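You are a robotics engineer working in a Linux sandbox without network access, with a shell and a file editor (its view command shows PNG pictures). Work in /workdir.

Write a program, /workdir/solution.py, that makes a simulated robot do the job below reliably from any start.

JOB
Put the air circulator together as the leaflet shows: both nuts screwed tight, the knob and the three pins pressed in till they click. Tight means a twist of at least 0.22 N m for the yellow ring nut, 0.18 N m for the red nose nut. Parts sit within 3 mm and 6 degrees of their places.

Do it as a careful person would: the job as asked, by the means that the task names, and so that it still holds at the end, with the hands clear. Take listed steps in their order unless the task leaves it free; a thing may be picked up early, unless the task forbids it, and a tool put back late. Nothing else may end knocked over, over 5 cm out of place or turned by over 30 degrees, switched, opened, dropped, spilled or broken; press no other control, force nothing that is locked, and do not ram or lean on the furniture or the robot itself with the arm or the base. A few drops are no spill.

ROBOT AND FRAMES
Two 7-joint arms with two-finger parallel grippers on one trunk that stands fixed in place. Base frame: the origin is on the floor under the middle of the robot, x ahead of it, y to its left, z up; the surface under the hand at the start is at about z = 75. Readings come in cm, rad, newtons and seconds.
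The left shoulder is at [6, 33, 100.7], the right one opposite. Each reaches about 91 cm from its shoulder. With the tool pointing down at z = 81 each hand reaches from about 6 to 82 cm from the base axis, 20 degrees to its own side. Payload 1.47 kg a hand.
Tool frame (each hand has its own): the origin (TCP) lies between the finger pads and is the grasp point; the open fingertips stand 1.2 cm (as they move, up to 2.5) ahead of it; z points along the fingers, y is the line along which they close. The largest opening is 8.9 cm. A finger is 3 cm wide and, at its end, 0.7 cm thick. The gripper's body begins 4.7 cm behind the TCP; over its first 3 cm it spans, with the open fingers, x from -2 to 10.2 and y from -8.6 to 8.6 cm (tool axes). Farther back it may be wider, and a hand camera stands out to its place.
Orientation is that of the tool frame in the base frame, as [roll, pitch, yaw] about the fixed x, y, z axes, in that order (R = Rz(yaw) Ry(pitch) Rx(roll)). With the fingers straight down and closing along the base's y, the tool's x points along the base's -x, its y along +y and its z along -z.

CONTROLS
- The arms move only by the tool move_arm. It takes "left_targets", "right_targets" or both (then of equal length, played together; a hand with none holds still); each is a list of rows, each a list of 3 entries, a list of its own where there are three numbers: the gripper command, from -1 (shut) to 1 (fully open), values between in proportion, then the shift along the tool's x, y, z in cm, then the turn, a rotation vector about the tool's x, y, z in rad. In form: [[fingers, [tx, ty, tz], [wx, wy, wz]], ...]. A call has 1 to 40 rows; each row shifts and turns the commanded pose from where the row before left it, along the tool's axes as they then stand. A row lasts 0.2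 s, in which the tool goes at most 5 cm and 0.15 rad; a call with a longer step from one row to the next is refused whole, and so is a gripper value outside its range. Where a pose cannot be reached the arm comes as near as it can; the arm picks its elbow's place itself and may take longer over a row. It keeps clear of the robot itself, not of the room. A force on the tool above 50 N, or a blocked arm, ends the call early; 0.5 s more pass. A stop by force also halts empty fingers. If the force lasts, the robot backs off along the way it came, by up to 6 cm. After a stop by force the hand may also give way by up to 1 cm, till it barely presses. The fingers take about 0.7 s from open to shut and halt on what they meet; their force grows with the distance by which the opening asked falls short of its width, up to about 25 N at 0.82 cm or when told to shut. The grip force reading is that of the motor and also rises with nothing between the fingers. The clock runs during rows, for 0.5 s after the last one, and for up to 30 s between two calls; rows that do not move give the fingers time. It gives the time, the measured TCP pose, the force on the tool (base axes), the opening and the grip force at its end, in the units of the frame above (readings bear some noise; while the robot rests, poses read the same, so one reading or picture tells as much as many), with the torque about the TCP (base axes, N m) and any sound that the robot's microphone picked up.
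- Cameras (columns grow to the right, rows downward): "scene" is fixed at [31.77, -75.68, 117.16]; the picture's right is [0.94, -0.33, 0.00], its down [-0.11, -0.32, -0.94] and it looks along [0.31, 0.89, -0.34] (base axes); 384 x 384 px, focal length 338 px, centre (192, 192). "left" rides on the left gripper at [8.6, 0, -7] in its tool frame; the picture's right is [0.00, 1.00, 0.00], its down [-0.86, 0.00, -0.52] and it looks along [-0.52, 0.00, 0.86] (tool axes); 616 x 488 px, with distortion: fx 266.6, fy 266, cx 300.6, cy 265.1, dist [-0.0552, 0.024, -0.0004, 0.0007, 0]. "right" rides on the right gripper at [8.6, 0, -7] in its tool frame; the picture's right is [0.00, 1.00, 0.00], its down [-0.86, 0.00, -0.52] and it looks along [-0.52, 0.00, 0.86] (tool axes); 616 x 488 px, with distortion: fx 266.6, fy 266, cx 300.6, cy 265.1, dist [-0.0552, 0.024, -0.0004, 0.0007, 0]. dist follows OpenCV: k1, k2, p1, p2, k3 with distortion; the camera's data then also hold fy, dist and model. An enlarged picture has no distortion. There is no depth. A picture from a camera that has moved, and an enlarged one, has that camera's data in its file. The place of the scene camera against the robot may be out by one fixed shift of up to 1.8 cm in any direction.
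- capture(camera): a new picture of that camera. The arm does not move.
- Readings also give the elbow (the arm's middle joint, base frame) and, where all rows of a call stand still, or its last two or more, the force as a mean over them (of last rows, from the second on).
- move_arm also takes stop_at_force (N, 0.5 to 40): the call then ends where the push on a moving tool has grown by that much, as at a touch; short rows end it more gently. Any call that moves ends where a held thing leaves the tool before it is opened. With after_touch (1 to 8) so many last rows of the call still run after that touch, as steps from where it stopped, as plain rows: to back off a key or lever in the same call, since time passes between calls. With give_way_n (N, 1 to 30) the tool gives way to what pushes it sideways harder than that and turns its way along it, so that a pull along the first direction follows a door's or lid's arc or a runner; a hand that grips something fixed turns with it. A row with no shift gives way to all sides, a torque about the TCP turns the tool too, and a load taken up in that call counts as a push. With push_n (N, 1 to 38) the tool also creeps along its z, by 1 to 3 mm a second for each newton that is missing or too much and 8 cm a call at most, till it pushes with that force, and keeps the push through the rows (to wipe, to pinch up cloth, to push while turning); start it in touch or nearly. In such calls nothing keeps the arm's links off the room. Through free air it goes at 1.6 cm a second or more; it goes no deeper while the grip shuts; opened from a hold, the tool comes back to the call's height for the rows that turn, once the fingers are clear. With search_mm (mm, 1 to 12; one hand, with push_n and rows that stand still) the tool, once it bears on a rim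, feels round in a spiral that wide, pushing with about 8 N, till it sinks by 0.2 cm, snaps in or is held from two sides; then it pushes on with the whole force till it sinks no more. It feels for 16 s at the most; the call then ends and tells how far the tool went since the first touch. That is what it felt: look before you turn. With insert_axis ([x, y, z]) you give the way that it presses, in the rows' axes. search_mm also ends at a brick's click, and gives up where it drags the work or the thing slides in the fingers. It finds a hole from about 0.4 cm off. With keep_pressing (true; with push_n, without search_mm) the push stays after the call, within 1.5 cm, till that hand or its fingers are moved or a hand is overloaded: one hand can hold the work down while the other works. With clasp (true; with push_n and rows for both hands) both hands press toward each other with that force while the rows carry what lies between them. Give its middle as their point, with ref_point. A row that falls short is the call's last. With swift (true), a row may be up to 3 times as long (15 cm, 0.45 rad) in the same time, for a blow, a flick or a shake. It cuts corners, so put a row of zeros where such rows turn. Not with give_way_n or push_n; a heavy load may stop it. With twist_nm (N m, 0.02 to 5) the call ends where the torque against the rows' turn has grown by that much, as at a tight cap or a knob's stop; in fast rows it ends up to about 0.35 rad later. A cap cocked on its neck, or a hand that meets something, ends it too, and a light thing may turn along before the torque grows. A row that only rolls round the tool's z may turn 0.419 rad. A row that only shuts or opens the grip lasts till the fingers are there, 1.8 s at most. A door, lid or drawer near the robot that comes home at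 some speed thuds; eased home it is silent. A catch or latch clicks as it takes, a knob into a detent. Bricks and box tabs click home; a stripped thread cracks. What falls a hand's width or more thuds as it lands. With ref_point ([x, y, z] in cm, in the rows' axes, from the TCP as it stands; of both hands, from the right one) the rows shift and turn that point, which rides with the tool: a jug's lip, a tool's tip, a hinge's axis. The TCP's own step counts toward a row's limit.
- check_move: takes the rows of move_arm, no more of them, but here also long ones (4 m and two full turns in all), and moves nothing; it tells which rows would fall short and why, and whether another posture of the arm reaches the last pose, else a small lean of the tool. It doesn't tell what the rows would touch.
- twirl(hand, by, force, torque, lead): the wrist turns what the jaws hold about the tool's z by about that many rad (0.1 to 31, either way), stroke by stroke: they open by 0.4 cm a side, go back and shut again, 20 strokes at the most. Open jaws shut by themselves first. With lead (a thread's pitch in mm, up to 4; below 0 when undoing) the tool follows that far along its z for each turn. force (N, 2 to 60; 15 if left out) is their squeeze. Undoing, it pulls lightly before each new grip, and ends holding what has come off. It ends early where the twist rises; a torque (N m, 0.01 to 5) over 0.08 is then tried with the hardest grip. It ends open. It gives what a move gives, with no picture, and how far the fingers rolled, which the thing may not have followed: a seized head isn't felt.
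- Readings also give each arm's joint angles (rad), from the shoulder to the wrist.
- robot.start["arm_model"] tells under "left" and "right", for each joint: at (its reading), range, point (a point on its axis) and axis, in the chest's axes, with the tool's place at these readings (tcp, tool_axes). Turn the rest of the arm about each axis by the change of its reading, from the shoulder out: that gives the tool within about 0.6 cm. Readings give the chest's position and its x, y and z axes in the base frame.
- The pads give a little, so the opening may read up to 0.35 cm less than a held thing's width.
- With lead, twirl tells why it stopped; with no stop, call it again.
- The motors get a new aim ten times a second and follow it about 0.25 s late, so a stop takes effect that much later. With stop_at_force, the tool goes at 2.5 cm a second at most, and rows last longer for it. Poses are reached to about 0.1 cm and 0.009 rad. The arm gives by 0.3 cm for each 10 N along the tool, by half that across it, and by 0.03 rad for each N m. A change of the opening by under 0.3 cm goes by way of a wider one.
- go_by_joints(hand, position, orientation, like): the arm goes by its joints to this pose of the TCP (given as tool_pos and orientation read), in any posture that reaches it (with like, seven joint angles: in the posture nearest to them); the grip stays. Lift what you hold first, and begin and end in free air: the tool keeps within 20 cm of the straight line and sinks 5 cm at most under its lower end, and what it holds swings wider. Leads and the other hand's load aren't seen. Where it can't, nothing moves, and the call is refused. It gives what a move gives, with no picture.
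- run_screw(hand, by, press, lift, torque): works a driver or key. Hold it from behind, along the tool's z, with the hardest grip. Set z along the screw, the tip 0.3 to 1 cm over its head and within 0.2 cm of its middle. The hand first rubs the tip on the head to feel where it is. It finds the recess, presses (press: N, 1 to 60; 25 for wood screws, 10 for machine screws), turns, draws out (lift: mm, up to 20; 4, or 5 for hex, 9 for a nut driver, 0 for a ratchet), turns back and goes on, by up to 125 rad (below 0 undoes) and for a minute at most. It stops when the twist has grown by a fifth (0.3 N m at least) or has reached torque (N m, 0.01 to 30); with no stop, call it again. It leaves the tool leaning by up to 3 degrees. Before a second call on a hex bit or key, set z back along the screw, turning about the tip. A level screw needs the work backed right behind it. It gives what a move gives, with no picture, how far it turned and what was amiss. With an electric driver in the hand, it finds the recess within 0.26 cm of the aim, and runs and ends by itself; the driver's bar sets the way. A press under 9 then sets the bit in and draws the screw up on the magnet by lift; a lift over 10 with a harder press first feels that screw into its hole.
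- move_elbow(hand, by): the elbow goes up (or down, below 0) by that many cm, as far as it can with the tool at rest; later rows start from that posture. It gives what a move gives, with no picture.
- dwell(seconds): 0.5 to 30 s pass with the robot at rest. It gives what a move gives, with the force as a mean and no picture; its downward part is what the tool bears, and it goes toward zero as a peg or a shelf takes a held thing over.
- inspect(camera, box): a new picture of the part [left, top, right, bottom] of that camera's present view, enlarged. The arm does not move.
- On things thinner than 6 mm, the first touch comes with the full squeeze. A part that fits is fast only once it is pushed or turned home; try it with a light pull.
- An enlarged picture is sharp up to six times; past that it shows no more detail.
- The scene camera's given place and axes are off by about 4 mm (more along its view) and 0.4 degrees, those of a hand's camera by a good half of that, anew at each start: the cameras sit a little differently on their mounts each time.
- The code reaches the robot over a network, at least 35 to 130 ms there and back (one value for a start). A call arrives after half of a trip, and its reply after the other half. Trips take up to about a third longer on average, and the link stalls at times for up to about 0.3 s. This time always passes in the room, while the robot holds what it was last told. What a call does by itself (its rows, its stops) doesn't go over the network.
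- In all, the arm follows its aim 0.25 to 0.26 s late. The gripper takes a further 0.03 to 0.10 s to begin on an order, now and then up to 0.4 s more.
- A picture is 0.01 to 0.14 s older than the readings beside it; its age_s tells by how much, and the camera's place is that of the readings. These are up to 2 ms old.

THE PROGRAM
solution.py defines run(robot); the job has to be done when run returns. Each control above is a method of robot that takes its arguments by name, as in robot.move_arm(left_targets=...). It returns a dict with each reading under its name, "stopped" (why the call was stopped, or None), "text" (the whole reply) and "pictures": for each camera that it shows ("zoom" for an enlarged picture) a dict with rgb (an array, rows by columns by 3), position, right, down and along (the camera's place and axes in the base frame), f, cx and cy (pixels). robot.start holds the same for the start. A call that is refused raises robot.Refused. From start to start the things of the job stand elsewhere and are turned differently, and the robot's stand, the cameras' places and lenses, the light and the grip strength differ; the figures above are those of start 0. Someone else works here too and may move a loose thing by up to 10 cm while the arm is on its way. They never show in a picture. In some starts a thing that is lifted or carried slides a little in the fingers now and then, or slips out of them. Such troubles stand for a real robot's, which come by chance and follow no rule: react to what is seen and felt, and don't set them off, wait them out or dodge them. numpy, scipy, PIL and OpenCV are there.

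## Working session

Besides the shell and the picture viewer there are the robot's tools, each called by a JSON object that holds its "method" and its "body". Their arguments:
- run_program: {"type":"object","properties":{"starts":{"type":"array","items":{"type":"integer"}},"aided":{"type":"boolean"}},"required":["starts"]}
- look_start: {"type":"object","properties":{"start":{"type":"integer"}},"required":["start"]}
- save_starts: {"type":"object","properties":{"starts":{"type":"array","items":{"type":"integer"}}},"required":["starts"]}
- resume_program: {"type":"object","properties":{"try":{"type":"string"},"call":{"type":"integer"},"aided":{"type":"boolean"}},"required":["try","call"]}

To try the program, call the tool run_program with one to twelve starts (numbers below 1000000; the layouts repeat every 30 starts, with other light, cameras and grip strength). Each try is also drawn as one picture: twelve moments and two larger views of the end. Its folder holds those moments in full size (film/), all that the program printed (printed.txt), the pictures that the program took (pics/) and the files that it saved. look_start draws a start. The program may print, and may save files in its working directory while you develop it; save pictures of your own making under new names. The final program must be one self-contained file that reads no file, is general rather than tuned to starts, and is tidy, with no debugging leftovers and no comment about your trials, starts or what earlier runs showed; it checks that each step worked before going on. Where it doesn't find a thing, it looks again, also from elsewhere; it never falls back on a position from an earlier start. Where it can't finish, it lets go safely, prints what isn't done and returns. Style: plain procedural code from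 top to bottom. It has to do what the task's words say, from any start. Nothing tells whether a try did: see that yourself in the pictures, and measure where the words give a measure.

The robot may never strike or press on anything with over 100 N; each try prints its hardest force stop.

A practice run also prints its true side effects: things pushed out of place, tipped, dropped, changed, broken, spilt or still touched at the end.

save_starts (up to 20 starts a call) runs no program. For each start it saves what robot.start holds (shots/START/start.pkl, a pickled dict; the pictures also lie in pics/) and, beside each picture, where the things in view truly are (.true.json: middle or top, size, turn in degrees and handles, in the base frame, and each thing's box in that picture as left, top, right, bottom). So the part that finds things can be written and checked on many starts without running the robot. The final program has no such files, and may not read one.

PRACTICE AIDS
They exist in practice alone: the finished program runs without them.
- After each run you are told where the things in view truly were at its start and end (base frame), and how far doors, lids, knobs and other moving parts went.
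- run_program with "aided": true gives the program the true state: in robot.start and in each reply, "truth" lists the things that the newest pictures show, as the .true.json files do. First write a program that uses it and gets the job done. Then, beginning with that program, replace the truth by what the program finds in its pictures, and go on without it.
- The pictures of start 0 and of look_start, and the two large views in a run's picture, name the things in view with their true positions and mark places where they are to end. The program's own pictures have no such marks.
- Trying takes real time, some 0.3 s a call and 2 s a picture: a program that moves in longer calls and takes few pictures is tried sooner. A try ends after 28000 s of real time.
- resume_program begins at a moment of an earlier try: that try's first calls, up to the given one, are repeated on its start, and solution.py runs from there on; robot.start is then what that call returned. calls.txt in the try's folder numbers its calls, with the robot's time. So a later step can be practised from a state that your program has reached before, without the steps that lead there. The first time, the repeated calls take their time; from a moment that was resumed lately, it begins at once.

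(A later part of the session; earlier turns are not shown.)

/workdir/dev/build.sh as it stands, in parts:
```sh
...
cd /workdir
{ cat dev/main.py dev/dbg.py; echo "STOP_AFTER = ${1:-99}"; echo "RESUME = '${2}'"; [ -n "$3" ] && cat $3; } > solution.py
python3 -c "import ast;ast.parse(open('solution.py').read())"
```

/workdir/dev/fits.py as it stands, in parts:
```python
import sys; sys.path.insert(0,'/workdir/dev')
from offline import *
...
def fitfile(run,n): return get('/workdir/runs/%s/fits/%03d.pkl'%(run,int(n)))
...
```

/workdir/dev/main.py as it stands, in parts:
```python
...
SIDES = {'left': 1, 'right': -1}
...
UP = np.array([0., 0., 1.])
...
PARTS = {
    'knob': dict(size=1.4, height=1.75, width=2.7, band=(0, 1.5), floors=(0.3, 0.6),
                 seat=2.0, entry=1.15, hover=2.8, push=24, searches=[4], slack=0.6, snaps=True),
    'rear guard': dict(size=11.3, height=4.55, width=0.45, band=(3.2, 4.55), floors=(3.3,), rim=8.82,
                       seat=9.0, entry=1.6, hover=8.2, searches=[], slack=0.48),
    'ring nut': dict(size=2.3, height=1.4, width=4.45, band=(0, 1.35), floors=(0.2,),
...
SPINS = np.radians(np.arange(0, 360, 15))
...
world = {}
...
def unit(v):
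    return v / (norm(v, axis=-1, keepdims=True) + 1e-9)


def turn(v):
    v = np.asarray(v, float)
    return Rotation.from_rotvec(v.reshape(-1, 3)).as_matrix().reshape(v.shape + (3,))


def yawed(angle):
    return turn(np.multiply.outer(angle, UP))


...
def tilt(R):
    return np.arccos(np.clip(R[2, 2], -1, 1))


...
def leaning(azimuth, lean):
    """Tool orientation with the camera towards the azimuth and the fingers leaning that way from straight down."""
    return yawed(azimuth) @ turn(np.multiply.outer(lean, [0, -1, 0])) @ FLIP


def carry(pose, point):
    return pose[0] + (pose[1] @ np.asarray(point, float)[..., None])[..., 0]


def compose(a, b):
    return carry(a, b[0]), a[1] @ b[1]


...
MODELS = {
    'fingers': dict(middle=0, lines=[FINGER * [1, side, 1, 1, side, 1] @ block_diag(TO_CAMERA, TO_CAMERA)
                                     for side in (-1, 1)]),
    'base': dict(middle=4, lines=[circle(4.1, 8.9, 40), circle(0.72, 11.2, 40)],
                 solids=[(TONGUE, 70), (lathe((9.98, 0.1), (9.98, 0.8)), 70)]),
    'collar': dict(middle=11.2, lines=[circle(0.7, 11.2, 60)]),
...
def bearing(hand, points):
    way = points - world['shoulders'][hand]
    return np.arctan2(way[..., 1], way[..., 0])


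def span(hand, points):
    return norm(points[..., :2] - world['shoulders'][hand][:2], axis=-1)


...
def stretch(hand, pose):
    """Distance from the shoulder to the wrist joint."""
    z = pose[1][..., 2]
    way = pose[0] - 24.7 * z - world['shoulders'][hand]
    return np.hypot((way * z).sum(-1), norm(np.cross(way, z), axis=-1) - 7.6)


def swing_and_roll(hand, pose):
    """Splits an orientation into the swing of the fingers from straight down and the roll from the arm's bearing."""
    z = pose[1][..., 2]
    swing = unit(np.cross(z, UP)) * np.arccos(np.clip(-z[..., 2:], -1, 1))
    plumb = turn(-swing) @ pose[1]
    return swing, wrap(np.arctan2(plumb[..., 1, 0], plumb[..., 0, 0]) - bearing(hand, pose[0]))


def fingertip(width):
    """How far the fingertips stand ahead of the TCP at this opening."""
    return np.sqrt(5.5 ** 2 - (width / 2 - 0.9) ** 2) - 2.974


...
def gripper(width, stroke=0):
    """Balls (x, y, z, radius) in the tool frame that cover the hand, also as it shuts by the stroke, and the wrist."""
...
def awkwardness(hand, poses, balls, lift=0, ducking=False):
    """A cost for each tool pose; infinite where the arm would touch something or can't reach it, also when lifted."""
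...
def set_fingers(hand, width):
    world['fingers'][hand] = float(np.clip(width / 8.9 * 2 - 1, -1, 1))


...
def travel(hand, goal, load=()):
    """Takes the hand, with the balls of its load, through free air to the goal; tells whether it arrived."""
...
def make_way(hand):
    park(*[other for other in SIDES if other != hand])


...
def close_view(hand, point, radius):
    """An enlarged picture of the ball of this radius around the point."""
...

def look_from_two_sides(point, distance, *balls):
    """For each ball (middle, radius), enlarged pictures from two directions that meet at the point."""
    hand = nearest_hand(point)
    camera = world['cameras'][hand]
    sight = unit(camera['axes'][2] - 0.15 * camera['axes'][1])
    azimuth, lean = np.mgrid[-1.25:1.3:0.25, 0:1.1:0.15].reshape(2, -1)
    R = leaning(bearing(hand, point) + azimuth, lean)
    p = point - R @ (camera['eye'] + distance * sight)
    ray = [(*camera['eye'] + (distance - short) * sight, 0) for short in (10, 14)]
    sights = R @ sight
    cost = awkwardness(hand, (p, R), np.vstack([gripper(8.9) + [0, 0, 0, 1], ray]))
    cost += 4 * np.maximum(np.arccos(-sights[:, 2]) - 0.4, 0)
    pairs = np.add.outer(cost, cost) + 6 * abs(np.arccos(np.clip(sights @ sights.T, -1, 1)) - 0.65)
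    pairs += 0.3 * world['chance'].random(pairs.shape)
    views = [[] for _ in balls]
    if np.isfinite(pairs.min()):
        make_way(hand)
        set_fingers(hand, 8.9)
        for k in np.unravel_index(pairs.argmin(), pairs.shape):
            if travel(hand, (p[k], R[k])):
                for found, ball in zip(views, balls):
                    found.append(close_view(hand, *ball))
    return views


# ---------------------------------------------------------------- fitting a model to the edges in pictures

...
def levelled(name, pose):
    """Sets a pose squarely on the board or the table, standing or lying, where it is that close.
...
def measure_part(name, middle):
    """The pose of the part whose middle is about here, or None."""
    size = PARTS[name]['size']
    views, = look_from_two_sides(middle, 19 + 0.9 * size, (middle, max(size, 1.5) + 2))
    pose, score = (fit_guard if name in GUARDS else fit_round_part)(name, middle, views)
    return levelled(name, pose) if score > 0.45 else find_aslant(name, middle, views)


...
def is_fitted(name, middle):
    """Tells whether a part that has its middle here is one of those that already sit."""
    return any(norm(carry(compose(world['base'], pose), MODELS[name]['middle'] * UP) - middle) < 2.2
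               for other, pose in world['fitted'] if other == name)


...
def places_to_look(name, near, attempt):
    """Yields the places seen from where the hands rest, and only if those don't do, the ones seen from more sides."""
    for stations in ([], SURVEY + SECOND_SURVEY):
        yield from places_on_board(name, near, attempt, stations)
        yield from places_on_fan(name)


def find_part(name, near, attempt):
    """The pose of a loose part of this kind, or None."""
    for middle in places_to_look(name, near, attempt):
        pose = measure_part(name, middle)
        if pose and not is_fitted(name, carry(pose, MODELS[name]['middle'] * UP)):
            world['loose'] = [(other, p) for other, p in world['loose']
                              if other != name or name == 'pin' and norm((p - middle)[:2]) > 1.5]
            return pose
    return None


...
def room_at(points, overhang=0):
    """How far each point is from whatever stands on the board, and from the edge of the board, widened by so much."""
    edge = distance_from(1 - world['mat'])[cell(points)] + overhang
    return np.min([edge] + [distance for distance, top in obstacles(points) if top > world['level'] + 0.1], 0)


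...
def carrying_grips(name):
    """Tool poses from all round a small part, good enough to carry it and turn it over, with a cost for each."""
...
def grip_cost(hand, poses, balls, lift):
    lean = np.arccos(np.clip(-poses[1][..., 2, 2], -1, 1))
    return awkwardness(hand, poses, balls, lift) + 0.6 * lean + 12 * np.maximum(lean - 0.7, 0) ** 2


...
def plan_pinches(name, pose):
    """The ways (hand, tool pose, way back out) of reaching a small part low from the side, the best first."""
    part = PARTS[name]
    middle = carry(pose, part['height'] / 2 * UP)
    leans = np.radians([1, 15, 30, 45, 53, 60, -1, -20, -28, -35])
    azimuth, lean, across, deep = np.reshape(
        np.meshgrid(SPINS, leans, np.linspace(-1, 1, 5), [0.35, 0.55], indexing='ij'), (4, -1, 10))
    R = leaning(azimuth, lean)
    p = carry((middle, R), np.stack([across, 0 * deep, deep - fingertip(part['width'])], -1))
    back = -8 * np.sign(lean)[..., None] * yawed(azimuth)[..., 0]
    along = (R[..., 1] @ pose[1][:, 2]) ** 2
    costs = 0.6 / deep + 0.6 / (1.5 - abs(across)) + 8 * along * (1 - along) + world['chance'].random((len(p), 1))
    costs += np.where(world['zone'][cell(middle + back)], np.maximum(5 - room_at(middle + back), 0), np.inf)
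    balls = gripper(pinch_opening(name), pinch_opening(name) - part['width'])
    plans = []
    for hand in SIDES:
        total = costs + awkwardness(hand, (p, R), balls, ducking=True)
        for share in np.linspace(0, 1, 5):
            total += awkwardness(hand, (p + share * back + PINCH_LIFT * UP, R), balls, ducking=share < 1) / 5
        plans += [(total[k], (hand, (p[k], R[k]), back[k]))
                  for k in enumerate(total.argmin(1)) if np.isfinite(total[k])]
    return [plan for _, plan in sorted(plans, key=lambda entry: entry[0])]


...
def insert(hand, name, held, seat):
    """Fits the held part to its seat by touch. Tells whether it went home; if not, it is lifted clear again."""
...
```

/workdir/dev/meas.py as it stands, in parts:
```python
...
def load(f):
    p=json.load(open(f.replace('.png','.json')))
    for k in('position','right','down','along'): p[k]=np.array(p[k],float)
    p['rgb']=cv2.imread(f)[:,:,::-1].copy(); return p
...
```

```bash
cd /workdir; for s in 99 98 93 100; do echo "== $s"; awk '/===== pin/{n++} n>=1' runs/036_start$s/log.txt | grep "=====\|HOOK\|plan pin [LR]\|> draw\|left the tool\|< insert False\|< pick_up None\|REFUSED\|SHORT" | cut -c1-150 | awk '/SHORT/{n++; next} {if(n) print "   SHORT x" n; n=0; print}'; done
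```

```text
== 99
 231  714.4 ===== pin 0
 240  736.0   plan pin L+0 grip [0.87 0.23 4.12] roll -0.4>-0.9 stretch 57>46 
 247  751.4 HOOK DROP pin [52.94 11.1  95.09] [56.54 24.36 88.68]
 249  754.1 < insert False
 265  780.4   plan pin L-105 grip [-2.15  0.    1.18] roll -2.3>-0.3 stretch 41>51 lean 15>15 goal tilt 90
 289  847.9   plan pin L+46 grip [-2.27  0.    3.03] roll -2.4>-0.9 stretch 33>35 lean 44>46 goal tilt 0
 314  894.9 ===== pin ok L+46 x4
 314  894.9 ===== pin 1
 323  912.5   plan pin R+46 grip [-2.27  0.    3.03] roll 1.9>0.4 stretch 28>41 lean 44>46 goal tilt 0
 330  932.8 HOOK DROP pin [52.86 -2.38 88.84] [56.55  6.9  88.68]
 332  935.7 < insert False
 351  968.5   plan pin R+0 grip [-0.87 -0.23  4.12] roll -0.1>0.4 stretch 54>58 
 374 1006.7 ===== pin ok R+0 x2
 374 1006.7 ===== pin 1
 384 1038.5   plan pin L+95 grip [-1.97  0.    1.58] roll 0.4>-0.3 stretch 57>45 lean 5>5 goal tilt 90
 408 1087.1   plan pin R-35 grip [-2.1  0.   3. ] roll -0.4>-0.9 stretch 28>56 lean 55>35 goal tilt 0
 428 1132.7 > draw_clear pin [46.77 -1.88 76.69]
 436 1152.5 > draw_clear pin [46.81 -1.92 76.69]
 458 1208.2   plan pin R-35 grip [-2.1  0.   3. ] roll 2.2>-0.9 stretch 64>56 lean 55>35 goal tilt 0
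 482 1272.7   plan pin L+15 grip [ 0.43 -0.12  4.43] roll 0.1>0.3 stretch 40>57 
 488 1286.4 HOOK DROP pin [63.39  9.71 94.98] [71.68 15.61 88.68]
 490 1289.3 < insert False
 506 1313.9   plan pin R-35 grip [-2.1  0.   3. ] roll -0.7>-0.9 stretch 54>56 lean 55>35 goal tilt 0
 530 1371.0   plan pin L+15 grip [0.12 0.43 4.43] roll -1.1>0.3 stretch 44>57 
 549 1404.6 ===== pin ok L+15 x12
== 98
 256  772.7 ===== pin 0
 265  794.9   plan pin L+0 grip [0.81 0.81 4.12] roll -1.2>2.3 stretch 50>54 
 275  814.7 HOOK DROP pin [64.26 19.26 95.11] [64.78 19.92 88.68]
 277  817.5 < insert False
 295  856.7   plan pin L+0 grip [-0.   -0.9   4.12] roll -0.1>-0.8 stretch 53>55 
 317  895.5 ===== pin ok L+0 x2
 317  895.5 ===== pin 1
 328  917.5   plan pin L+30 grip [-0.3   0.08  4.54] roll 1.0>0.3 stretch 56>59 
 337  933.0      move_ l 14  [66.66 -0.94 99.87] F [1.5 1.2 0.4] w 0.01 J0.1,0.7,0.8,1.2,-1.0,1.3,1.5 STOP8: the held thing left the tool heard: thud
 337  933.0 HOOK DROP pin [66.91 -0.85 95.25] [79.93 11.23 88.68]
 339  935.6 < insert False
 355  974.3   plan pin L+55 grip [-1.21  0.32  3.85] roll -0.6>0.1 stretch 35>38 lean 55>55 goal tilt 0
 383 1030.1   plan pin L+175 grip [-0.47  0.47 -0.17] roll -0.6>0.6 stretch 57>42 lean 5>55 goal tilt 120
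 407 1072.7   plan pin R-45 grip [-2.22  0.    3.05] roll 1.6>-2.4 stretch 54>50 lean 45>45 goal tilt 0
 432 1134.1 ===== pin ok R-45 x6
 432 1134.1 ===== pin 1
 447 1165.2   plan pin L-85 grip [-1.97  0.    1.93] roll -0.1>-0.4 stretch 63>51 lean 5>5 goal tilt 90
 474 1220.5   plan pin L-35 grip [-2.1  0.   3. ] roll 0.4>-1.4 stretch 38>58 lean 55>35 goal tilt 0
 500 1279.7   plan pin L+22 grip [-0.05 -0.08  4.5 ] roll -0.5>0.3 stretch 47>63 
 508 1295.4 HOOK DROP pin [64.9   2.18 95.45] [79.94 11.29 88.68]
 510 1297.9 < insert False
 527 1330.1   plan pin R-35 grip [-0.87  0.    3.86] roll -2.2>-1.3 stretch 55>57 lean 21>35 goal tilt 0
 553 1396.7   plan pin L+175 grip [-0.65 -0.17 -0.17] roll -1.3>0.6 stretch 55>42 lean 5>55 goal tilt 120
 579 1442.9   plan pin R-35 grip [-2.1  0.   3. ] roll 1.6>-1.3 stretch 55>57 lean 55>35 goal tilt 0
 604 1509.1   plan pin L+30 grip [-0.27  0.16  4.54] roll 1.3>0.3 stretch 53>59 
 627 1550.7 ===== pin ok L+30 x12
 629 1554.9 REFUSED go_by_joints refused: it found no way there; nothing moved
== 93
 336  982.8 ===== pin 0
 346 1006.7   plan pin L+22 grip [-1.89  0.51  3.6 ] roll 1.0>-0.7 stretch 60>45 
 353 1024.1 HOOK DROP pin [60.62 10.29 94.07] [60.69 10.21 88.68]
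 355 1026.8 < insert False
 371 1056.6   plan pin R+22 grip [-0.05 -0.08  4.5 ] roll -0.0>1.4 stretch 29>63 
 388 1077.2 < insert False
 405 1110.4   plan pin L+0 grip [-0.45  0.78  4.12] roll -0.7>-0.7 stretch 54>54 
 425 1144.0 ===== pin ok L+0 x3
 425 1144.0 ===== pin 1
 436 1167.4   plan pin L+22 grip [-0.09 -0.02  4.5 ] roll 0.2>0.4 stretch 48>63 
 444 1182.6 HOOK DROP pin [68.84 -2.27 96.7 ] [75.79  1.25 88.68]
 446 1185.1 < insert False
 463 1217.5   plan pin R-135 grip [-0.69  0.   -0.35] roll 0.8>-1.5 stretch 54>44 lean 45>15 goal tilt 120
 488 1268.3   plan pin R+46 grip [-2.27  0.    3.03] roll 2.2>0.6 stretch 35>39 lean 44>46 goal tilt 0
 514 1325.1 ===== pin ok R+46 x4
 514 1325.1 ===== pin 1
 523 1343.7   plan pin R+30 grip [-0.27  0.16  4.54] roll -0.1>-0.5 stretch 37>61 
 529 1353.9 HOOK DROP pin [ 70.28 -14.81  93.15] [75.77  1.31 88.68]
 531 1356.4 < insert False
 551 1402.5   plan pin R-85 grip [-1.97  0.    1.93] roll -1.5>-1.5 stretch 58>43 lean 5>5 goal tilt 90
 576 1462.2   plan pin L-35 grip [-2.1  0.   3. ] roll 0.5>-1.5 stretch 40>58 lean 55>35 goal tilt 0
 601 1517.6   plan pin L+22 grip [-0.09  0.02  4.5 ] roll -0.5>0.4 stretch 49>63 
 622 1555.8 ===== pin ok L+22 x6
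== 100
 232  715.7 ===== pin 0
 243  745.2   plan pin L+0 grip [-0.87  0.23  4.12] roll -0.0>-0.6 stretch 49>51 
 249  758.7 HOOK DROP pin [55.32  6.31 95.12] [56.6   8.16 88.68]
 251  761.2 < insert False
 269  791.6   plan pin L+85 grip [-1.97  0.    1.93] roll -0.1>-1.6 stretch 43>39 lean 5>5 goal tilt 90
 293  841.6   plan pin L+46 grip [-2.27  0.    3.03] roll -2.3>-0.6 stretch 27>35 lean 44>46 goal tilt 0
 318  888.4 ===== pin ok L+46 x4
 318  888.4 ===== pin 1
 326  901.9   plan pin R+15 grip [-0.43  0.12  4.43] roll -0.2>-0.5 stretch 26>62 
 333  915.4 HOOK DROP pin [65.8  -6.57 95.07] [71.6  -0.61 88.68]
 335  917.9 < insert False
 351  938.9   plan pin R+15 grip [-0.12 -0.43  4.43] roll 0.0>-0.5 stretch 28>62 
 371  966.9 ===== pin ok R+15 x2
 371  966.9 ===== pin 2
 380  980.5   plan pin R+125 grip [-2.4  0.   1.3] roll 0.6>0.2 stretch 57>42 lean 35>35 goal tilt 90
 403 1023.1   plan pin L-45 grip [-2.22  0.    3.05] roll -1.4>-1.6 stretch 39>60 lean 45>45 goal tilt 0
 410 1041.7 HOOK DROP pin [51.74  0.26 95.37] [56.47 -9.11 88.68]
 412 1044.2 < insert False
 431 1088.5   plan pin R+95 grip [-1.97  0.    1.58] roll -0.4>0.2 stretch 41>52 lean 5>5 goal tilt 90
 454 1135.9   plan pin R+46 grip [-2.27  0.    3.03] roll 2.0>0.6 stretch 47>35 lean 44>46 goal tilt 0
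 474 1180.5 ===== pin ok R+46 x6
```

```bash
cd /workdir; cp dev/main.py dev/main_036.py; python3 - <<'EOF'
s=open('dev/main.py').read()
a=s.index('def look_from_two_sides(point, distance, *balls):'); b=s.index('# ---------------------------------------------------------------- fitting a model')
s=s[:a]+'''def viewpoints(hand, point, distance):
    """Two tool poses from which the camera sees the point at this distance and from two sides, or none."""
    camera = world['cameras'][hand]
    sight = unit(camera['axes'][2] - 0.15 * camera['axes'][1])
    azimuth, lean = np.mgrid[-1.25:1.3:0.25, 0:1.1:0.15].reshape(2, -1)
    R = leaning(bearing(hand, point) + azimuth, lean)
    p = point - R @ (camera['eye'] + distance * sight)
    ray = [(*camera['eye'] + (distance - short) * sight, 0) for short in (10, 14)]
    sights = R @ sight
    cost = awkwardness(hand, (p, R), np.vstack([gripper(8.9) + [0, 0, 0, 1], ray]))
    cost += 4 * np.maximum(np.arccos(-sights[:, 2]) - 0.4, 0)
    parallax = np.arccos(np.clip(sights @ sights.T, -1, 1))
    pairs = np.add.outer(cost, cost) + np.where(parallax > 0.2, 6 * abs(parallax - 0.65), np.inf)
    pairs += 0.3 * world['chance'].random(pairs.shape)
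    return [(p[k], R[k]) for k in np.unravel_index(pairs.argmin(), pairs.shape) if np.isfinite(pairs.min())]


def look_from_two_sides(point, distance, *balls):
    """For each ball (middle, radius), enlarged pictures from two directions, from farther off where room is short."""
    views = [[] for _ in balls]
    for farther in (1, 1.4, 1.8):
        for hand in sorted(SIDES, key=lambda hand: span(hand, point)):
            poses = viewpoints(hand, point, farther * distance)
            if poses:
                make_way(hand)
                set_fingers(hand, 8.9)
                for pose in poses:
                    if travel(hand, pose):
                        for found, ball in zip(views, balls):
                            found.append(close_view(hand, *ball))
                return views
    return views


'''+s[b:]
open('dev/main.py','w').write(s)
EOF
cat > /tmp/t11.py <<'EOF'
import sys; sys.path.insert(0,'/workdir/dev')
from fits import *
from main import *
run=sys.argv[1]
w=pickle.load(open(sorted(glob.glob('/workdir/runs/%s/world_*'%run),key=lambda s:int(s.split('_')[-1][:-4]))[-1],'rb')); world.update(w); world['loose']=[]; world['tried']=[]
b=world['base'][0]; print(b)
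G=carrying_grips('pin')[0]; part=PARTS['pin']
def take(pose): return any(np.isfinite(grip_cost(h,compose(pose,G),gripper(part['width']+1.8,1.8),4)).any() for h in SIDES)
def look(p):
    for f in (1,1.4,1.8):
        for i,h in enumerate(sorted(SIDES,key=lambda h:span(h,p))):
            if viewpoints(h,p,19.7*f): return {1:'a',1.4:'b',1.8:'c'}[f].upper() if i else {1:'a',1.4:'b',1.8:'c'}[f]
    return '-'
t=time.time(); rng=np.random.default_rng(0); tot=[]
print('az    ',' '.join('%6d'%a for a in range(0,360,30)))
for r in (11,12.5,15):
  o=''
  for az in range(0,360,30):
    xy=b[:2]+r*np.array([np.cos(np.radians(az)),np.sin(np.radians(az))])
    if az==180 and r<16: o+='       '; continue
    c=''
    for a in (90,45,135,180):
        R=yawed(np.radians(a+az))@turn([0,np.pi/2,0]); pose=(np.r_[xy+(0.4*abs(np.cos(np.radians(a)))*unit(xy-b[:2]) if r==11 else 0),76.69]-1.3*R[:,2],R)
        c+='T' if take(pose) else 'p' if plan_pinches('pin',pose) else '.'
    o+=' %s %s'%(look(np.r_[xy,77.7]),c); tot+=list(c)
  print('%5.1f '%r,o,flush=True)
print(time.time()-t, 1-tot.count('.')/len(tot))
EOF
python3 /tmp/t11.py 036_start94 > /tmp/o1 & python3 /tmp/t11.py 036_start76 > /tmp/o2; wait; python3 /tmp/t11.py 036_start99 >/tmp/o3; cat /tmp/o1 /tmp/o2 /tmp/o3
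```

```text
[70.05 11.16 75.9 ]
az          0     30     60     90    120    150    180    210    240    270    300    330
 11.0   b .... a .... a .... a pppT a pppp a .ppT        a .ppT a pppp a pppT A .ppp A ....
 12.5   b .... a .... a pTpp a pTpT a pppp a ppTT        a pTTT a pppp a ppTT A ppTp A ....
 15.0   b .... a Tppp a TTpp a pTTT a TTTT a pTTT        a pTTT a TTTT a pTTT a TpTp A Tppp
49.887237548828125 0.7348484848484849
[66.4  -8.32 75.9 ]
az          0     30     60     90    120    150    180    210    240    270    300    330
 11.0   b .... A .... a .... a pppT a pppp a .ppT        a .ppp a pppp a pppT a pppp a ....
 12.5   b .... A .... a pTpp a pTpT a pppp a ppTT        a pTpT a pppp a pTTT a ppTp a ....
 15.0   B pppp A Tppp a TTpp a pTTT a TTTT a pTTT        a pTTT a TTTT a pTTT a TTTT a Tppp
64.28332901000977 0.7727272727272727
[61.72 15.58 75.9 ]
az          0     30     60     90    120    150    180    210    240    270    300    330
 11.0   b .... a .... a pppp a pppT a pppp a .ppp        a pppT a pppp a pppT a pppp A ....
 12.5   b .... a pTpp a pTpT a pTpT a pppp a ppTT        a pTpT a pppp a pTTT a ppTp A pppp
 15.0   a Tppp a TTpT a TTTT a pTTT a TTTT a pTTT        a pTTT a TTTT a pTTT a TTTp a Tppp
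75.1994857788086 0.8712121212121212
```

```bash
cd /workdir; python3 - <<'EOF'
s=open('dev/main.py').read()
def rep(a,b,n=1):
    global s
    assert s.count(a)==n,(a,s.count(a))
    s=s.replace(a,b)
rep('''    azimuth, lean, across, deep = np.reshape(
        np.meshgrid(SPINS, leans, np.linspace(-1, 1, 5), [0.35, 0.55], indexing='ij'), (4, -1, 10))
    R = leaning(azimuth, lean)
    p = carry((middle, R), np.stack([across, 0 * deep, deep - fingertip(part['width'])], -1))
''','''    azimuth, lean, across, deep, high = np.reshape(
        np.meshgrid(SPINS, leans, np.linspace(-1, 1, 5), [0.35, 0.55], [0, 0.75], indexing='ij'), (5, -1, 20))
    R = leaning(azimuth, lean)
    p = carry((middle + high[..., None] * UP, R), np.stack([across, 0 * deep, deep - fingertip(part['width'])], -1))
''')
rep('''    costs = 0.6 / deep + 0.6 / (1.5 - abs(across)) + 8 * along * (1 - along) + world['chance'].random((len(p), 1))
    costs += np.where(''','''    costs = 0.6 / deep + 0.6 / (1.5 - abs(across)) + 8 * along * (1 - along) + high * (14 - 8 * along)
    costs += world['chance'].random((len(p), 1))
    costs += np.where(''')
open('dev/main.py','w').write(s)
EOF
cat > /tmp/t12.py <<'EOF'
import sys; sys.path.insert(0,'/workdir/dev')
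from fits import *
from main import *
import re
for s in sys.argv[1:]:
    run='036_start'+s
    w=pickle.load(open(sorted(glob.glob('/workdir/runs/%s/world_*'%run),key=lambda s:int(s.split('_')[-1][:-4]))[-1],'rb')); world.update(w); world['tried']=[]
    L=open('/workdir/runs/%s/log.txt'%run).read().split('\n'); seen=[]
    for i,l in enumerate(L):
        if '> draw_clear pin' in l:
            n=[re.search(r'fit#(\d+)',x).group(1) for x in L[:i] if 'fit_round_part pin' in x or 'right_way_round pin' in x][-1]
            pose=levelled('pin',fitfile(run,n)['result'][0])
            if any(norm(pose[0]-q)<1 for q in seen): continue
            seen.append(pose[0]); world['loose']=[]
            mid=carry(pose,1.3*UP); d=mid-world['base'][0]
            t=time.time(); pl=plan_pinches('pin',pose)
            print(s,pose[0].round(1),'r %.1f az %.0f'%(norm(d[:2]),np.degrees(np.arctan2(d[1],d[0]))),'axis %.0f tilt %.0f'%(np.degrees(np.arctan2(pose[1][1,2],pose[1][0,2])),np.degrees(tilt(pose[1]))),len(pl),'%.1fs'%(time.time()-t))
            for h,(p,R),back in pl[:3]:
                print('     ',h,'lean %.0f'%np.degrees(np.arctan2(R[2,0],-R[2,2])),'back %.0f'%np.degrees(np.arctan2(back[1],back[0])),'y.axis %.2f'%abs(R[:,1]@pose[1][:,2]),'local',(R.T@(mid-p)).round(2),'roll %.1f str %.0f'%(swing_and_roll(h,(p,R))[1],stretch(h,(p,R))),'room %.1f'%room_at(mid+back))
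EOF
python3 /tmp/t12.py 76 91 92 94 99; sed -n '545,600p' runs/036_start99/log.txt | cut -c1-200 | awk '/> draw_clear/,/< draw_clear/'; awk '/> draw_clear/,/< draw_clear/' runs/036_start76/log.txt | cut -c1-190
```

```text
76 [59.4 -0.5 76.7] r 11.8 az 131 axis 125 tilt 90 46 2.0s
      left lean 60 back 120 y.axis 0.08 local [-1.   -0.    1.97] roll -0.5 str 40 room 8.6
      left lean 60 back 135 y.axis 0.18 local [-1.    0.    1.97] roll -0.2 str 39 room 8.8
      right lean 60 back 135 y.axis 0.18 local [-1.    0.    1.97] roll -1.4 str 55 room 8.8
91 [60.8  4.9 80.2] r 6.3 az -170 axis 87 tilt 178 0 1.8s
92 [61.6 17.9 76.7] r 11.1 az 134 axis 62 tilt 90 34 1.4s
      left lean 60 back 150 y.axis 1.00 local [-1.    0.    1.97] roll -0.3 str 35 room 5.2
      left lean 60 back 135 y.axis 0.95 local [-1.    0.    1.97] roll -0.6 str 36 room 6.5
      left lean 60 back 120 y.axis 0.84 local [-1.   -0.    1.97] roll -0.8 str 40 room 7.9
94 [58.5  5.4 76.7] r 11.6 az -155 axis 36 tilt 90 7 1.8s
      right lean 60 back -90 y.axis 0.80 local [-1.65 -0.    2.55] roll 1.0 str 50 room 5.7
      right lean 60 back -105 y.axis 0.62 local [-1.65  0.    2.55] roll 0.7 str 45 room 7.3
      right lean 53 back -105 y.axis 0.62 local [-1.6   0.    2.63] roll 0.7 str 46 room 7.3
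99 [46.8 -1.9 76.7] r 22.7 az -127 axis -26 tilt 90 260 2.3s
      left lean -1 back -30 y.axis 0.07 local [ 0.   -0.    1.97] roll 0.2 str 48 room 5.8
      right lean 1 back -30 y.axis 0.07 local [-0.    0.    1.97] roll 2.0 str 45 room 5.8
      left lean -1 back -15 y.axis 0.19 local [ 0.   -0.    1.97] roll 0.4 str 48 room 8.0
 428 1132.7 > draw_clear pin [46.77 -1.88 76.69]
 428 1132.7 < draw_clear None
 436 1152.5 > draw_clear pin [46.81 -1.92 76.69]
 437 1161.8      move_ r 18  [ 36.   -42.1  108.01] F [-0.8  0.4  0.7] w 8.81 J-2.5,1.6,2.3,2.6,-0.7,1.2,-0.3 
 438 1167.0      go_by r 0  [ 35.97 -41.99 108.  ] F [ 0.1 -0.4 -0.3] w 8.81 J-0.1,-1.0,-0.5,2.7,0.3,1.0,-1.1 
 440 1173.3      move_ l 24  [54.96 -6.54 79.77] F [-0.3  0.3 -0.3] w 4.02 J0.4,0.8,0.3,1.5,-0.3,1.0,0.3 
 441 1177.3      move_ l 17 stop=5 [48.06 -2.5  80.03] F [-0.4  0.5  0.3] w 4.02 J0.4,0.5,0.4,1.9,-0.3,0.8,0.4 
 442 1178.2      move_ l 1 stop=5 [48.09 -2.5  79.91] F [ 0.1  0.8 -0.5] w 4.02 J0.4,0.5,0.4,1.9,-0.2,0.8,0.3 
 443 1179.5      move_ l 3 stop=5 [47.96 -2.47 78.61] F [-0.6 -0.3  0.3] w 4.02 J0.4,0.5,0.4,1.9,-0.3,0.8,0.4 
 444 1180.5      move_ l 1  [47.97 -2.45 78.6 ] F [ 0.   0.4 -0.3] w 1.61 J0.4,0.6,0.4,1.9,-0.3,0.8,0.4 
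 445 1182.0      move_ l 4 stop=9 [47.99 -2.5  79.74] F [0.3 0.5 0.1] w 1.61 J0.4,0.5,0.4,1.9,-0.3,0.8,0.4 
 446 1186.8      move_ l 21 stop=12 [54.89 -6.45 79.91] F [0.2 0.7 0.2] w 1.61 J0.4,0.8,0.4,1.5,-0.3,1.0,0.3 
 447 1188.6      move_ l 8 stop=2 [54.94 -6.5  78.55] F [ 0.3 -0.3  0.9] w 1.61 J0.4,0.8,0.4,1.5,-0.3,0.9,0.3 STOP6: TOUCH
 448 1189.8      move_ l 1  [54.93 -6.5  78.55] F [ 0.3 -0.1 -0.5] w 4.06 J0.4,0.8,0.4,1.5,-0.3,0.9,0.3 
 449 1191.7      move_ l 6 stop=12 [54.92 -6.46 80.87] F [ 0.2 -0.9  0.8] w 4.06 J0.4,0.8,0.4,1.5,-0.3,1.0,0.3 
 449 1191.7 < draw_clear None
 281  792.4 > draw_clear pin [59.37 -0.51 76.69]
 283  802.9      move_ l 20  [52.27  6.97 79.84] F [-0.5  0.1 -0.1] w 4.0 J-2.0,-0.4,2.5,2.4,2.6,0.8,-2.7 
 284  803.6      move_ l 1 stop=5 [52.05  7.03 79.84] F [0.3 0.  1. ] w 4.0 J-2.0,-0.4,2.5,2.4,2.6,0.8,-2.7 
 285  807.6      move_ l 17 stop=5 [57.62  1.43 79.65] F [0.  0.3 0. ] w 4.0 J-2.0,-0.6,2.5,2.1,2.6,0.7,-2.5 
 286  808.3      move_ l 1 stop=5 [57.88  1.43 79.72] F [-0.3 -0.3 -0.2] w 4.0 J-2.0,-0.6,2.5,2.1,2.6,0.7,-2.5 
 287  809.5      move_ l 3 stop=5 [57.71  1.3  78.52] F [ 0.8 -0.1  0. ] w 4.0 J-2.1,-0.6,2.5,2.1,2.6,0.7,-2.5 
 288  810.6      move_ l 1  [57.7   1.31 78.52] F [-0.1  0.3  0.2] w 1.6 J-2.1,-0.6,2.5,2.1,2.6,0.7,-2.5 
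 289  812.0      move_ l 4 stop=9 [57.72  1.33 79.71] F [ 0.   0.7 -0.6] w 1.6 J-2.0,-0.6,2.5,2.1,2.6,0.7,-2.5 
 290  816.7      move_ l 21 stop=12 [52.02  7.08 79.79] F [-0.3  0.8 -0.1] w 1.6 J-2.0,-0.4,2.5,2.4,2.6,0.8,-2.7 
 291  818.3      move_ l 8 stop=2 [52.04  6.99 78.51] F [0.5 0.  0.3] w 1.6 J-2.0,-0.5,2.5,2.4,2.6,0.8,-2.7 STOP5: TOUCH
 292  819.2      move_ l 1  [52.03  6.99 78.49] F [ 0.   0.  -0.2] w 4.03 J-2.0,-0.5,2.5,2.4,2.6,0.8,-2.7 
 293  821.0      move_ l 6 stop=12 [52.15  7.13 80.74] F [-0.4 -0.4  0.9] w 4.03 J-2.0,-0.4,2.5,2.4,2.6,0.8,-2.6 
 293  821.0 < draw_clear None
```

```bash
cd /workdir; sed -n '520,557p' runs/036_start99/log.txt | cut -c1-190; grep -n "chart" runs/035_start78/log.txt | sed -n '11,13p'
```

```text
 407 1087.1   fit#76 fit_round_part pin score 0.38 [44.64 -2.3  74.86] moved [-0.06 -0.19  0.14] tilt 5.1 yaw 0.0 | err [-0.66 -0.19 -0.94] yaw 195 tilt 90
 407 1087.1   fit#77 fit_round_part pin score 0.67 [46.43 -1.6  76.79] moved [1.73 0.51 2.08] tilt 91.0 yaw 33.7 | err [-0.12  0.07  0.99] yaw 195 tilt 90
 407 1087.1   fit#78 <genexpr> pin foot score 0.56 [46.55 -1.59 76.74] moved [ 0.12  0.01 -0.05] tilt 90.5 yaw 48.3 
 407 1087.1 < find_part [46.43 -1.6  76.69]
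 407 1087.1   plan pin NONE
 407 1087.1 > move_aside pin [46.43 -1.6  76.69]
 408 1087.1   plan pin R-35 grip [-2.1  0.   3. ] roll -0.4>-0.9 stretch 28>56 lean 55>35 goal tilt 0
 408 1087.1 > pick_up right pin [46.43 -1.6  76.69] [-2.1  0.   3. ]
 409 1097.8      move_ r 9  [43.61 -2.46 82.25] F [ 0.9 -0.4  0.3] w 3.36 J0.3,0.2,0.5,2.5,-2.3,0.6,2.6 
 410 1097.8   fit#79 pick_up pin score 0.68 [46.49 -1.67 76.7 ] moved [ 0.06 -0.08  0.01] tilt 90.0 yaw 15.1 | err [-0.06 -0.01  0.9 ] yaw 195 tilt 90
 411 1100.1      move_ r 7 stop=5 [43.5  -2.44 78.76] F [-0.2  1.4 -0.5] w 3.36 J0.3,0.3,0.5,2.5,-2.3,0.8,2.7 
 412 1101.3      move_ r 1  [43.49 -2.45 78.74] F [-0.1 -0.5 -0.8] w 1.58 J0.3,0.3,0.5,2.5,-2.3,0.8,2.7 
 413 1102.8      move_ r 4 stop=9 [43.5  -2.48 80.27] F [0.7 0.5 0.1] w 1.58 J0.3,0.2,0.5,2.5,-2.3,0.7,2.7 
 413 1102.8 < pick_up [0.1  0.   3.72]
 413 1102.8 > set_down right pin [0.1  0.   3.72] [46.5  -1.75 75.9 ]
 415 1107.9      move_ r 20  [48.44 -2.29 82.01] F [ 0.3  1.  -0.4] w 1.58 J0.0,0.8,0.6,1.5,0.0,1.4,0.8 
 416 1107.9   fit#80 measure_in_hand pin score 0.66 [46.51 -1.83 78.65] moved [ 0.03 -0.04 -0.24] tilt 6.2 yaw 165.3 | err [-0.12  0.02 -0.15] yaw 156 tilt 1
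 417 1109.8      move_ r 5 stop=5 [48.76 -2.38 79.64] F [-0.6  0.3 -1.2] w 1.58 J0.0,0.9,0.6,1.4,0.1,1.5,0.8 
 418 1111.2      move_ r 6 stop=2 [48.79 -2.38 78.89] F [ 0.6 -0.2  0.8] w 1.58 J0.0,0.9,0.6,1.4,0.1,1.4,0.8 STOP4: TOUCH
 419 1112.5      move_ r 1  [48.79 -2.38 78.88] F [ 0.8  0.4 -0.1] w 3.39 J0.0,0.9,0.6,1.4,0.1,1.4,0.8 
 420 1115.5      move_ r 11 stop=12 [48.73 -2.26 82.83] F [ 0.1 -0.3 -1.6] w 3.39 J0.0,0.9,0.6,1.4,0.1,1.5,0.8 
 420 1115.5 < set_down None
 420 1115.5 < move_aside None
 420 1115.5 > find_part pin [71.68 15.61 88.68] 2
 421 1122.0      move_ r 29  [ 35.94 -41.98 108.04] F [0.2 0.2 0.3] w 3.39 J-0.5,-0.9,-0.2,2.6,0.6,1.2,-1.4 
 422 1123.2      move_ r 1  [ 35.95 -41.98 108.05] F [0.8 0.1 0.8] w 8.81 J-0.5,-0.9,-0.2,2.6,0.6,1.2,-1.4 
 424 1123.2   chart pin:48/-3=0.53,48/-1=0.19
 425 1128.2      move_ r 18  [46.18 -2.46 89.2 ] F [0.  0.1 0.3] w 8.81 J-0.3,0.4,1.1,2.0,-0.4,1.0,-0.2 
 427 1132.7      move_ r 18  [38.11 -2.97 85.51] F [ 0.1 -0.7  0.5] w 8.81 J-0.6,-0.6,1.5,2.8,-0.3,-0.1,1.2 
 428 1132.7   fit#81 fit_round_part pin score 0.19 [47.09 -2.56 75.35] moved [ 0.55 -0.81 -0.43] tilt 6.2 yaw 0.3 | err [-1.02 -0.07 -0.55] yaw 154 tilt 90
 428 1132.7   fit#82 fit_round_part pin score 0.68 [46.77 -1.88 76.69] moved [ 0.23 -0.13  0.91] tilt 87.5 yaw -26.4 | err [-0.06 -0.05  0.79] yaw 154 tilt 90
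 428 1132.7   fit#83 <genexpr> pin foot score 0.66 [46.8  -1.91 76.67] moved [ 0.03 -0.03 -0.02] tilt 87.9 yaw -26.5 
 428 1132.7 < find_part [46.77 -1.88 76.69]
 428 1132.7   plan pin NONE
 428 1132.7 > move_aside pin [46.77 -1.88 76.69]
 428 1132.7   plan pin NONE
 428 1132.7 > draw_clear pin [46.77 -1.88 76.69]
 428 1132.7 < draw_clear None
392: 309  919.6   chart pin:46/-40=0.86,47/-42=0.17
429: 337  979.6   chart pin:56/-24=0.63,56/-22=0.37
445: 344  999.2   chart pin:56/-24=0.61,56/-22=0.37
```

```bash
cd /workdir; python3 - <<'EOF'
s=open('dev/main.py').read()
def rep(a,b,n=1):
    global s
    assert s.count(a)==n,(a,s.count(a))
    s=s.replace(a,b)
rep('''    for middle in places_to_look(name, near, attempt):
        pose = measure_part(name, middle)
        if pose and not is_fitted(name, carry(pose, MODELS[name]['middle'] * UP)):
            world['loose'] = [(other, p) for other, p in world['loose']
                              if other != name or name == 'pin' and norm((p - middle)[:2]) > 1.5]
            return pose
''','''    for place in places_to_look(name, near, attempt):
        pose = measure_part(name, place)
        middle = pose and carry(pose, MODELS[name]['middle'] * UP)
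        if pose and not is_fitted(name, middle):
            world['loose'] = [(other, p) for other, p in world['loose'] if other != name
                              or name == 'pin' and min(norm((p - place)[:2]), norm((p - middle)[:2]) - 1) > 1.5]
            return pose
''')
open('dev/main.py','w').write(s)
EOF
for s in 60 61 62 63 64 65 66 67 68 69 70 71; do echo "== $s $(grep -h 'HOOK\|FAILED' runs/030_start$s/log.txt | cut -c13-90 | tr '\n' ';')"; done; cat dev/hook_drop.py; head -20 runs/036_start100/calls.txt
```

```text
== 60 HOOK DROP rear guard [67.6  13.97 93.35] [67.  11.  84.9];===== rear  FAILED L+0 ;
== 61 HOOK DROP rear guard [68.28 15.77 93.18] [66.97  6.06 84.9 ];===== rear  FAILED L+0 ;
== 62 HOOK DROP ring nut [69.42 14.19 93.48] [70.29 11.34 85.9 ];===== ring  FAILED L+15 x25;
== 63 HOOK DROP ring nut [62.72  7.6  93.35] [65.34  1.11 85.9 ];===== ring  FAILED L+22 x26;
== 64 HOOK DROP impeller [68.74 12.98 93.28] [69.86 10.86 87.1 ];===== impel FAILED L+15 ;
== 65 HOOK DROP impeller [66.38 17.4  93.39] [69.87 11.25 87.1 ];===== impel FAILED L+15 ;
== 66 HOOK DROP nose nut [62.87 -0.43 93.53] [65.6   1.19 90.8 ];===== nose  FAILED L+0 x16;
== 67 HOOK DROP nose nut [65.31  0.52 93.43] [66.42  6.85 90.8 ];===== nose  FAILED R+30 x31;
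== 68 HOOK DROP front guard [70.68  8.31 93.88] [69.76 11.1  89.1 ];===== front FAILED R+30 ;
== 69 HOOK DROP front guard [62.01  7.79 94.11] [61.8  15.72 89.1 ];===== front FAILED R+22 ;
== 70 HOOK DROP pin [69.08 -3.46 95.04] [71.73 -0.48 88.68];
== 71 HOOK DROP pin [77.48  4.88 93.91] [78.24  6.04 88.68];

_DROP = {60: ('rear guard', 3), 61: ('rear guard', 10), 62: ('ring nut', 3), 63: ('ring nut', 7), 64: ('impeller', 2.5), 65: ('impeller', 7),
         66: ('nose nut', 3), 67: ('nose nut', 6.5), 68: ('front guard', 3), 69: ('front guard', 8), 70: ('pin', 4), 71: ('pin', 1.5)}[int(os.getcwd().split('start')[-1])]
ATTEMPTS = 6
STOP_AFTER = [n for n, _ in STEPS].index(_DROP[0]) + (2 if _DROP[0] == 'pin' else 1)
_bring = bring_over
def bring_over(hand, name, held, seat, hover):
    if name != _DROP[0] or _D.get('dropped') or hover != PARTS[name]['hover'] or (name == 'pin' and not fitted('pin')):
        return _bring(hand, name, held, seat, hover)
    _D['dropped'] = 1
    goal = compose(raised(seat, hover), inverse(held))
    poses = route(hand, goal, np.vstack([gripper(reading(hand, 'grip_width')), *load_of(name, held)]))
    keep = [q for q in poses if norm((carry(q, held[0]) - seat[0])[:2]) > _DROP[1] + 1]
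    last = poses[len(keep)]; way = (carry(last, held[0]) - seat[0]) * [1, 1, 0]
    glide(hand, keep + [(last[0] - way + _DROP[1] * unit((carry(keep[-1], held[0]) - seat[0]) * [1, 1, 0]), last[1])])
    _log('HOOK DROP', name, carry(tool(hand), held[0]), seat[0])
    work_fingers(hand, PARTS[name]['width'] + 1.8); call('dwell', seconds=1)
    return None
1 2.3 s go_by_joints
2 7.4 s go_by_joints
3 9.7 s move_arm
4 9.8 s capture
5 11.9 s move_arm
6 11.9 s capture
7 15.3 s move_arm
8 15.3 s capture
9 16.9 s move_arm
10 16.9 s capture
11 19.1 s move_arm
12 19.1 s capture
13 21.7 s move_arm
14 21.7 s capture
15 29.7 s move_arm
16 29.7 s inspect
17 33.7 s move_arm
18 33.7 s inspect
19 38.5 s move_arm
20 43.2 s go_by_joints
```

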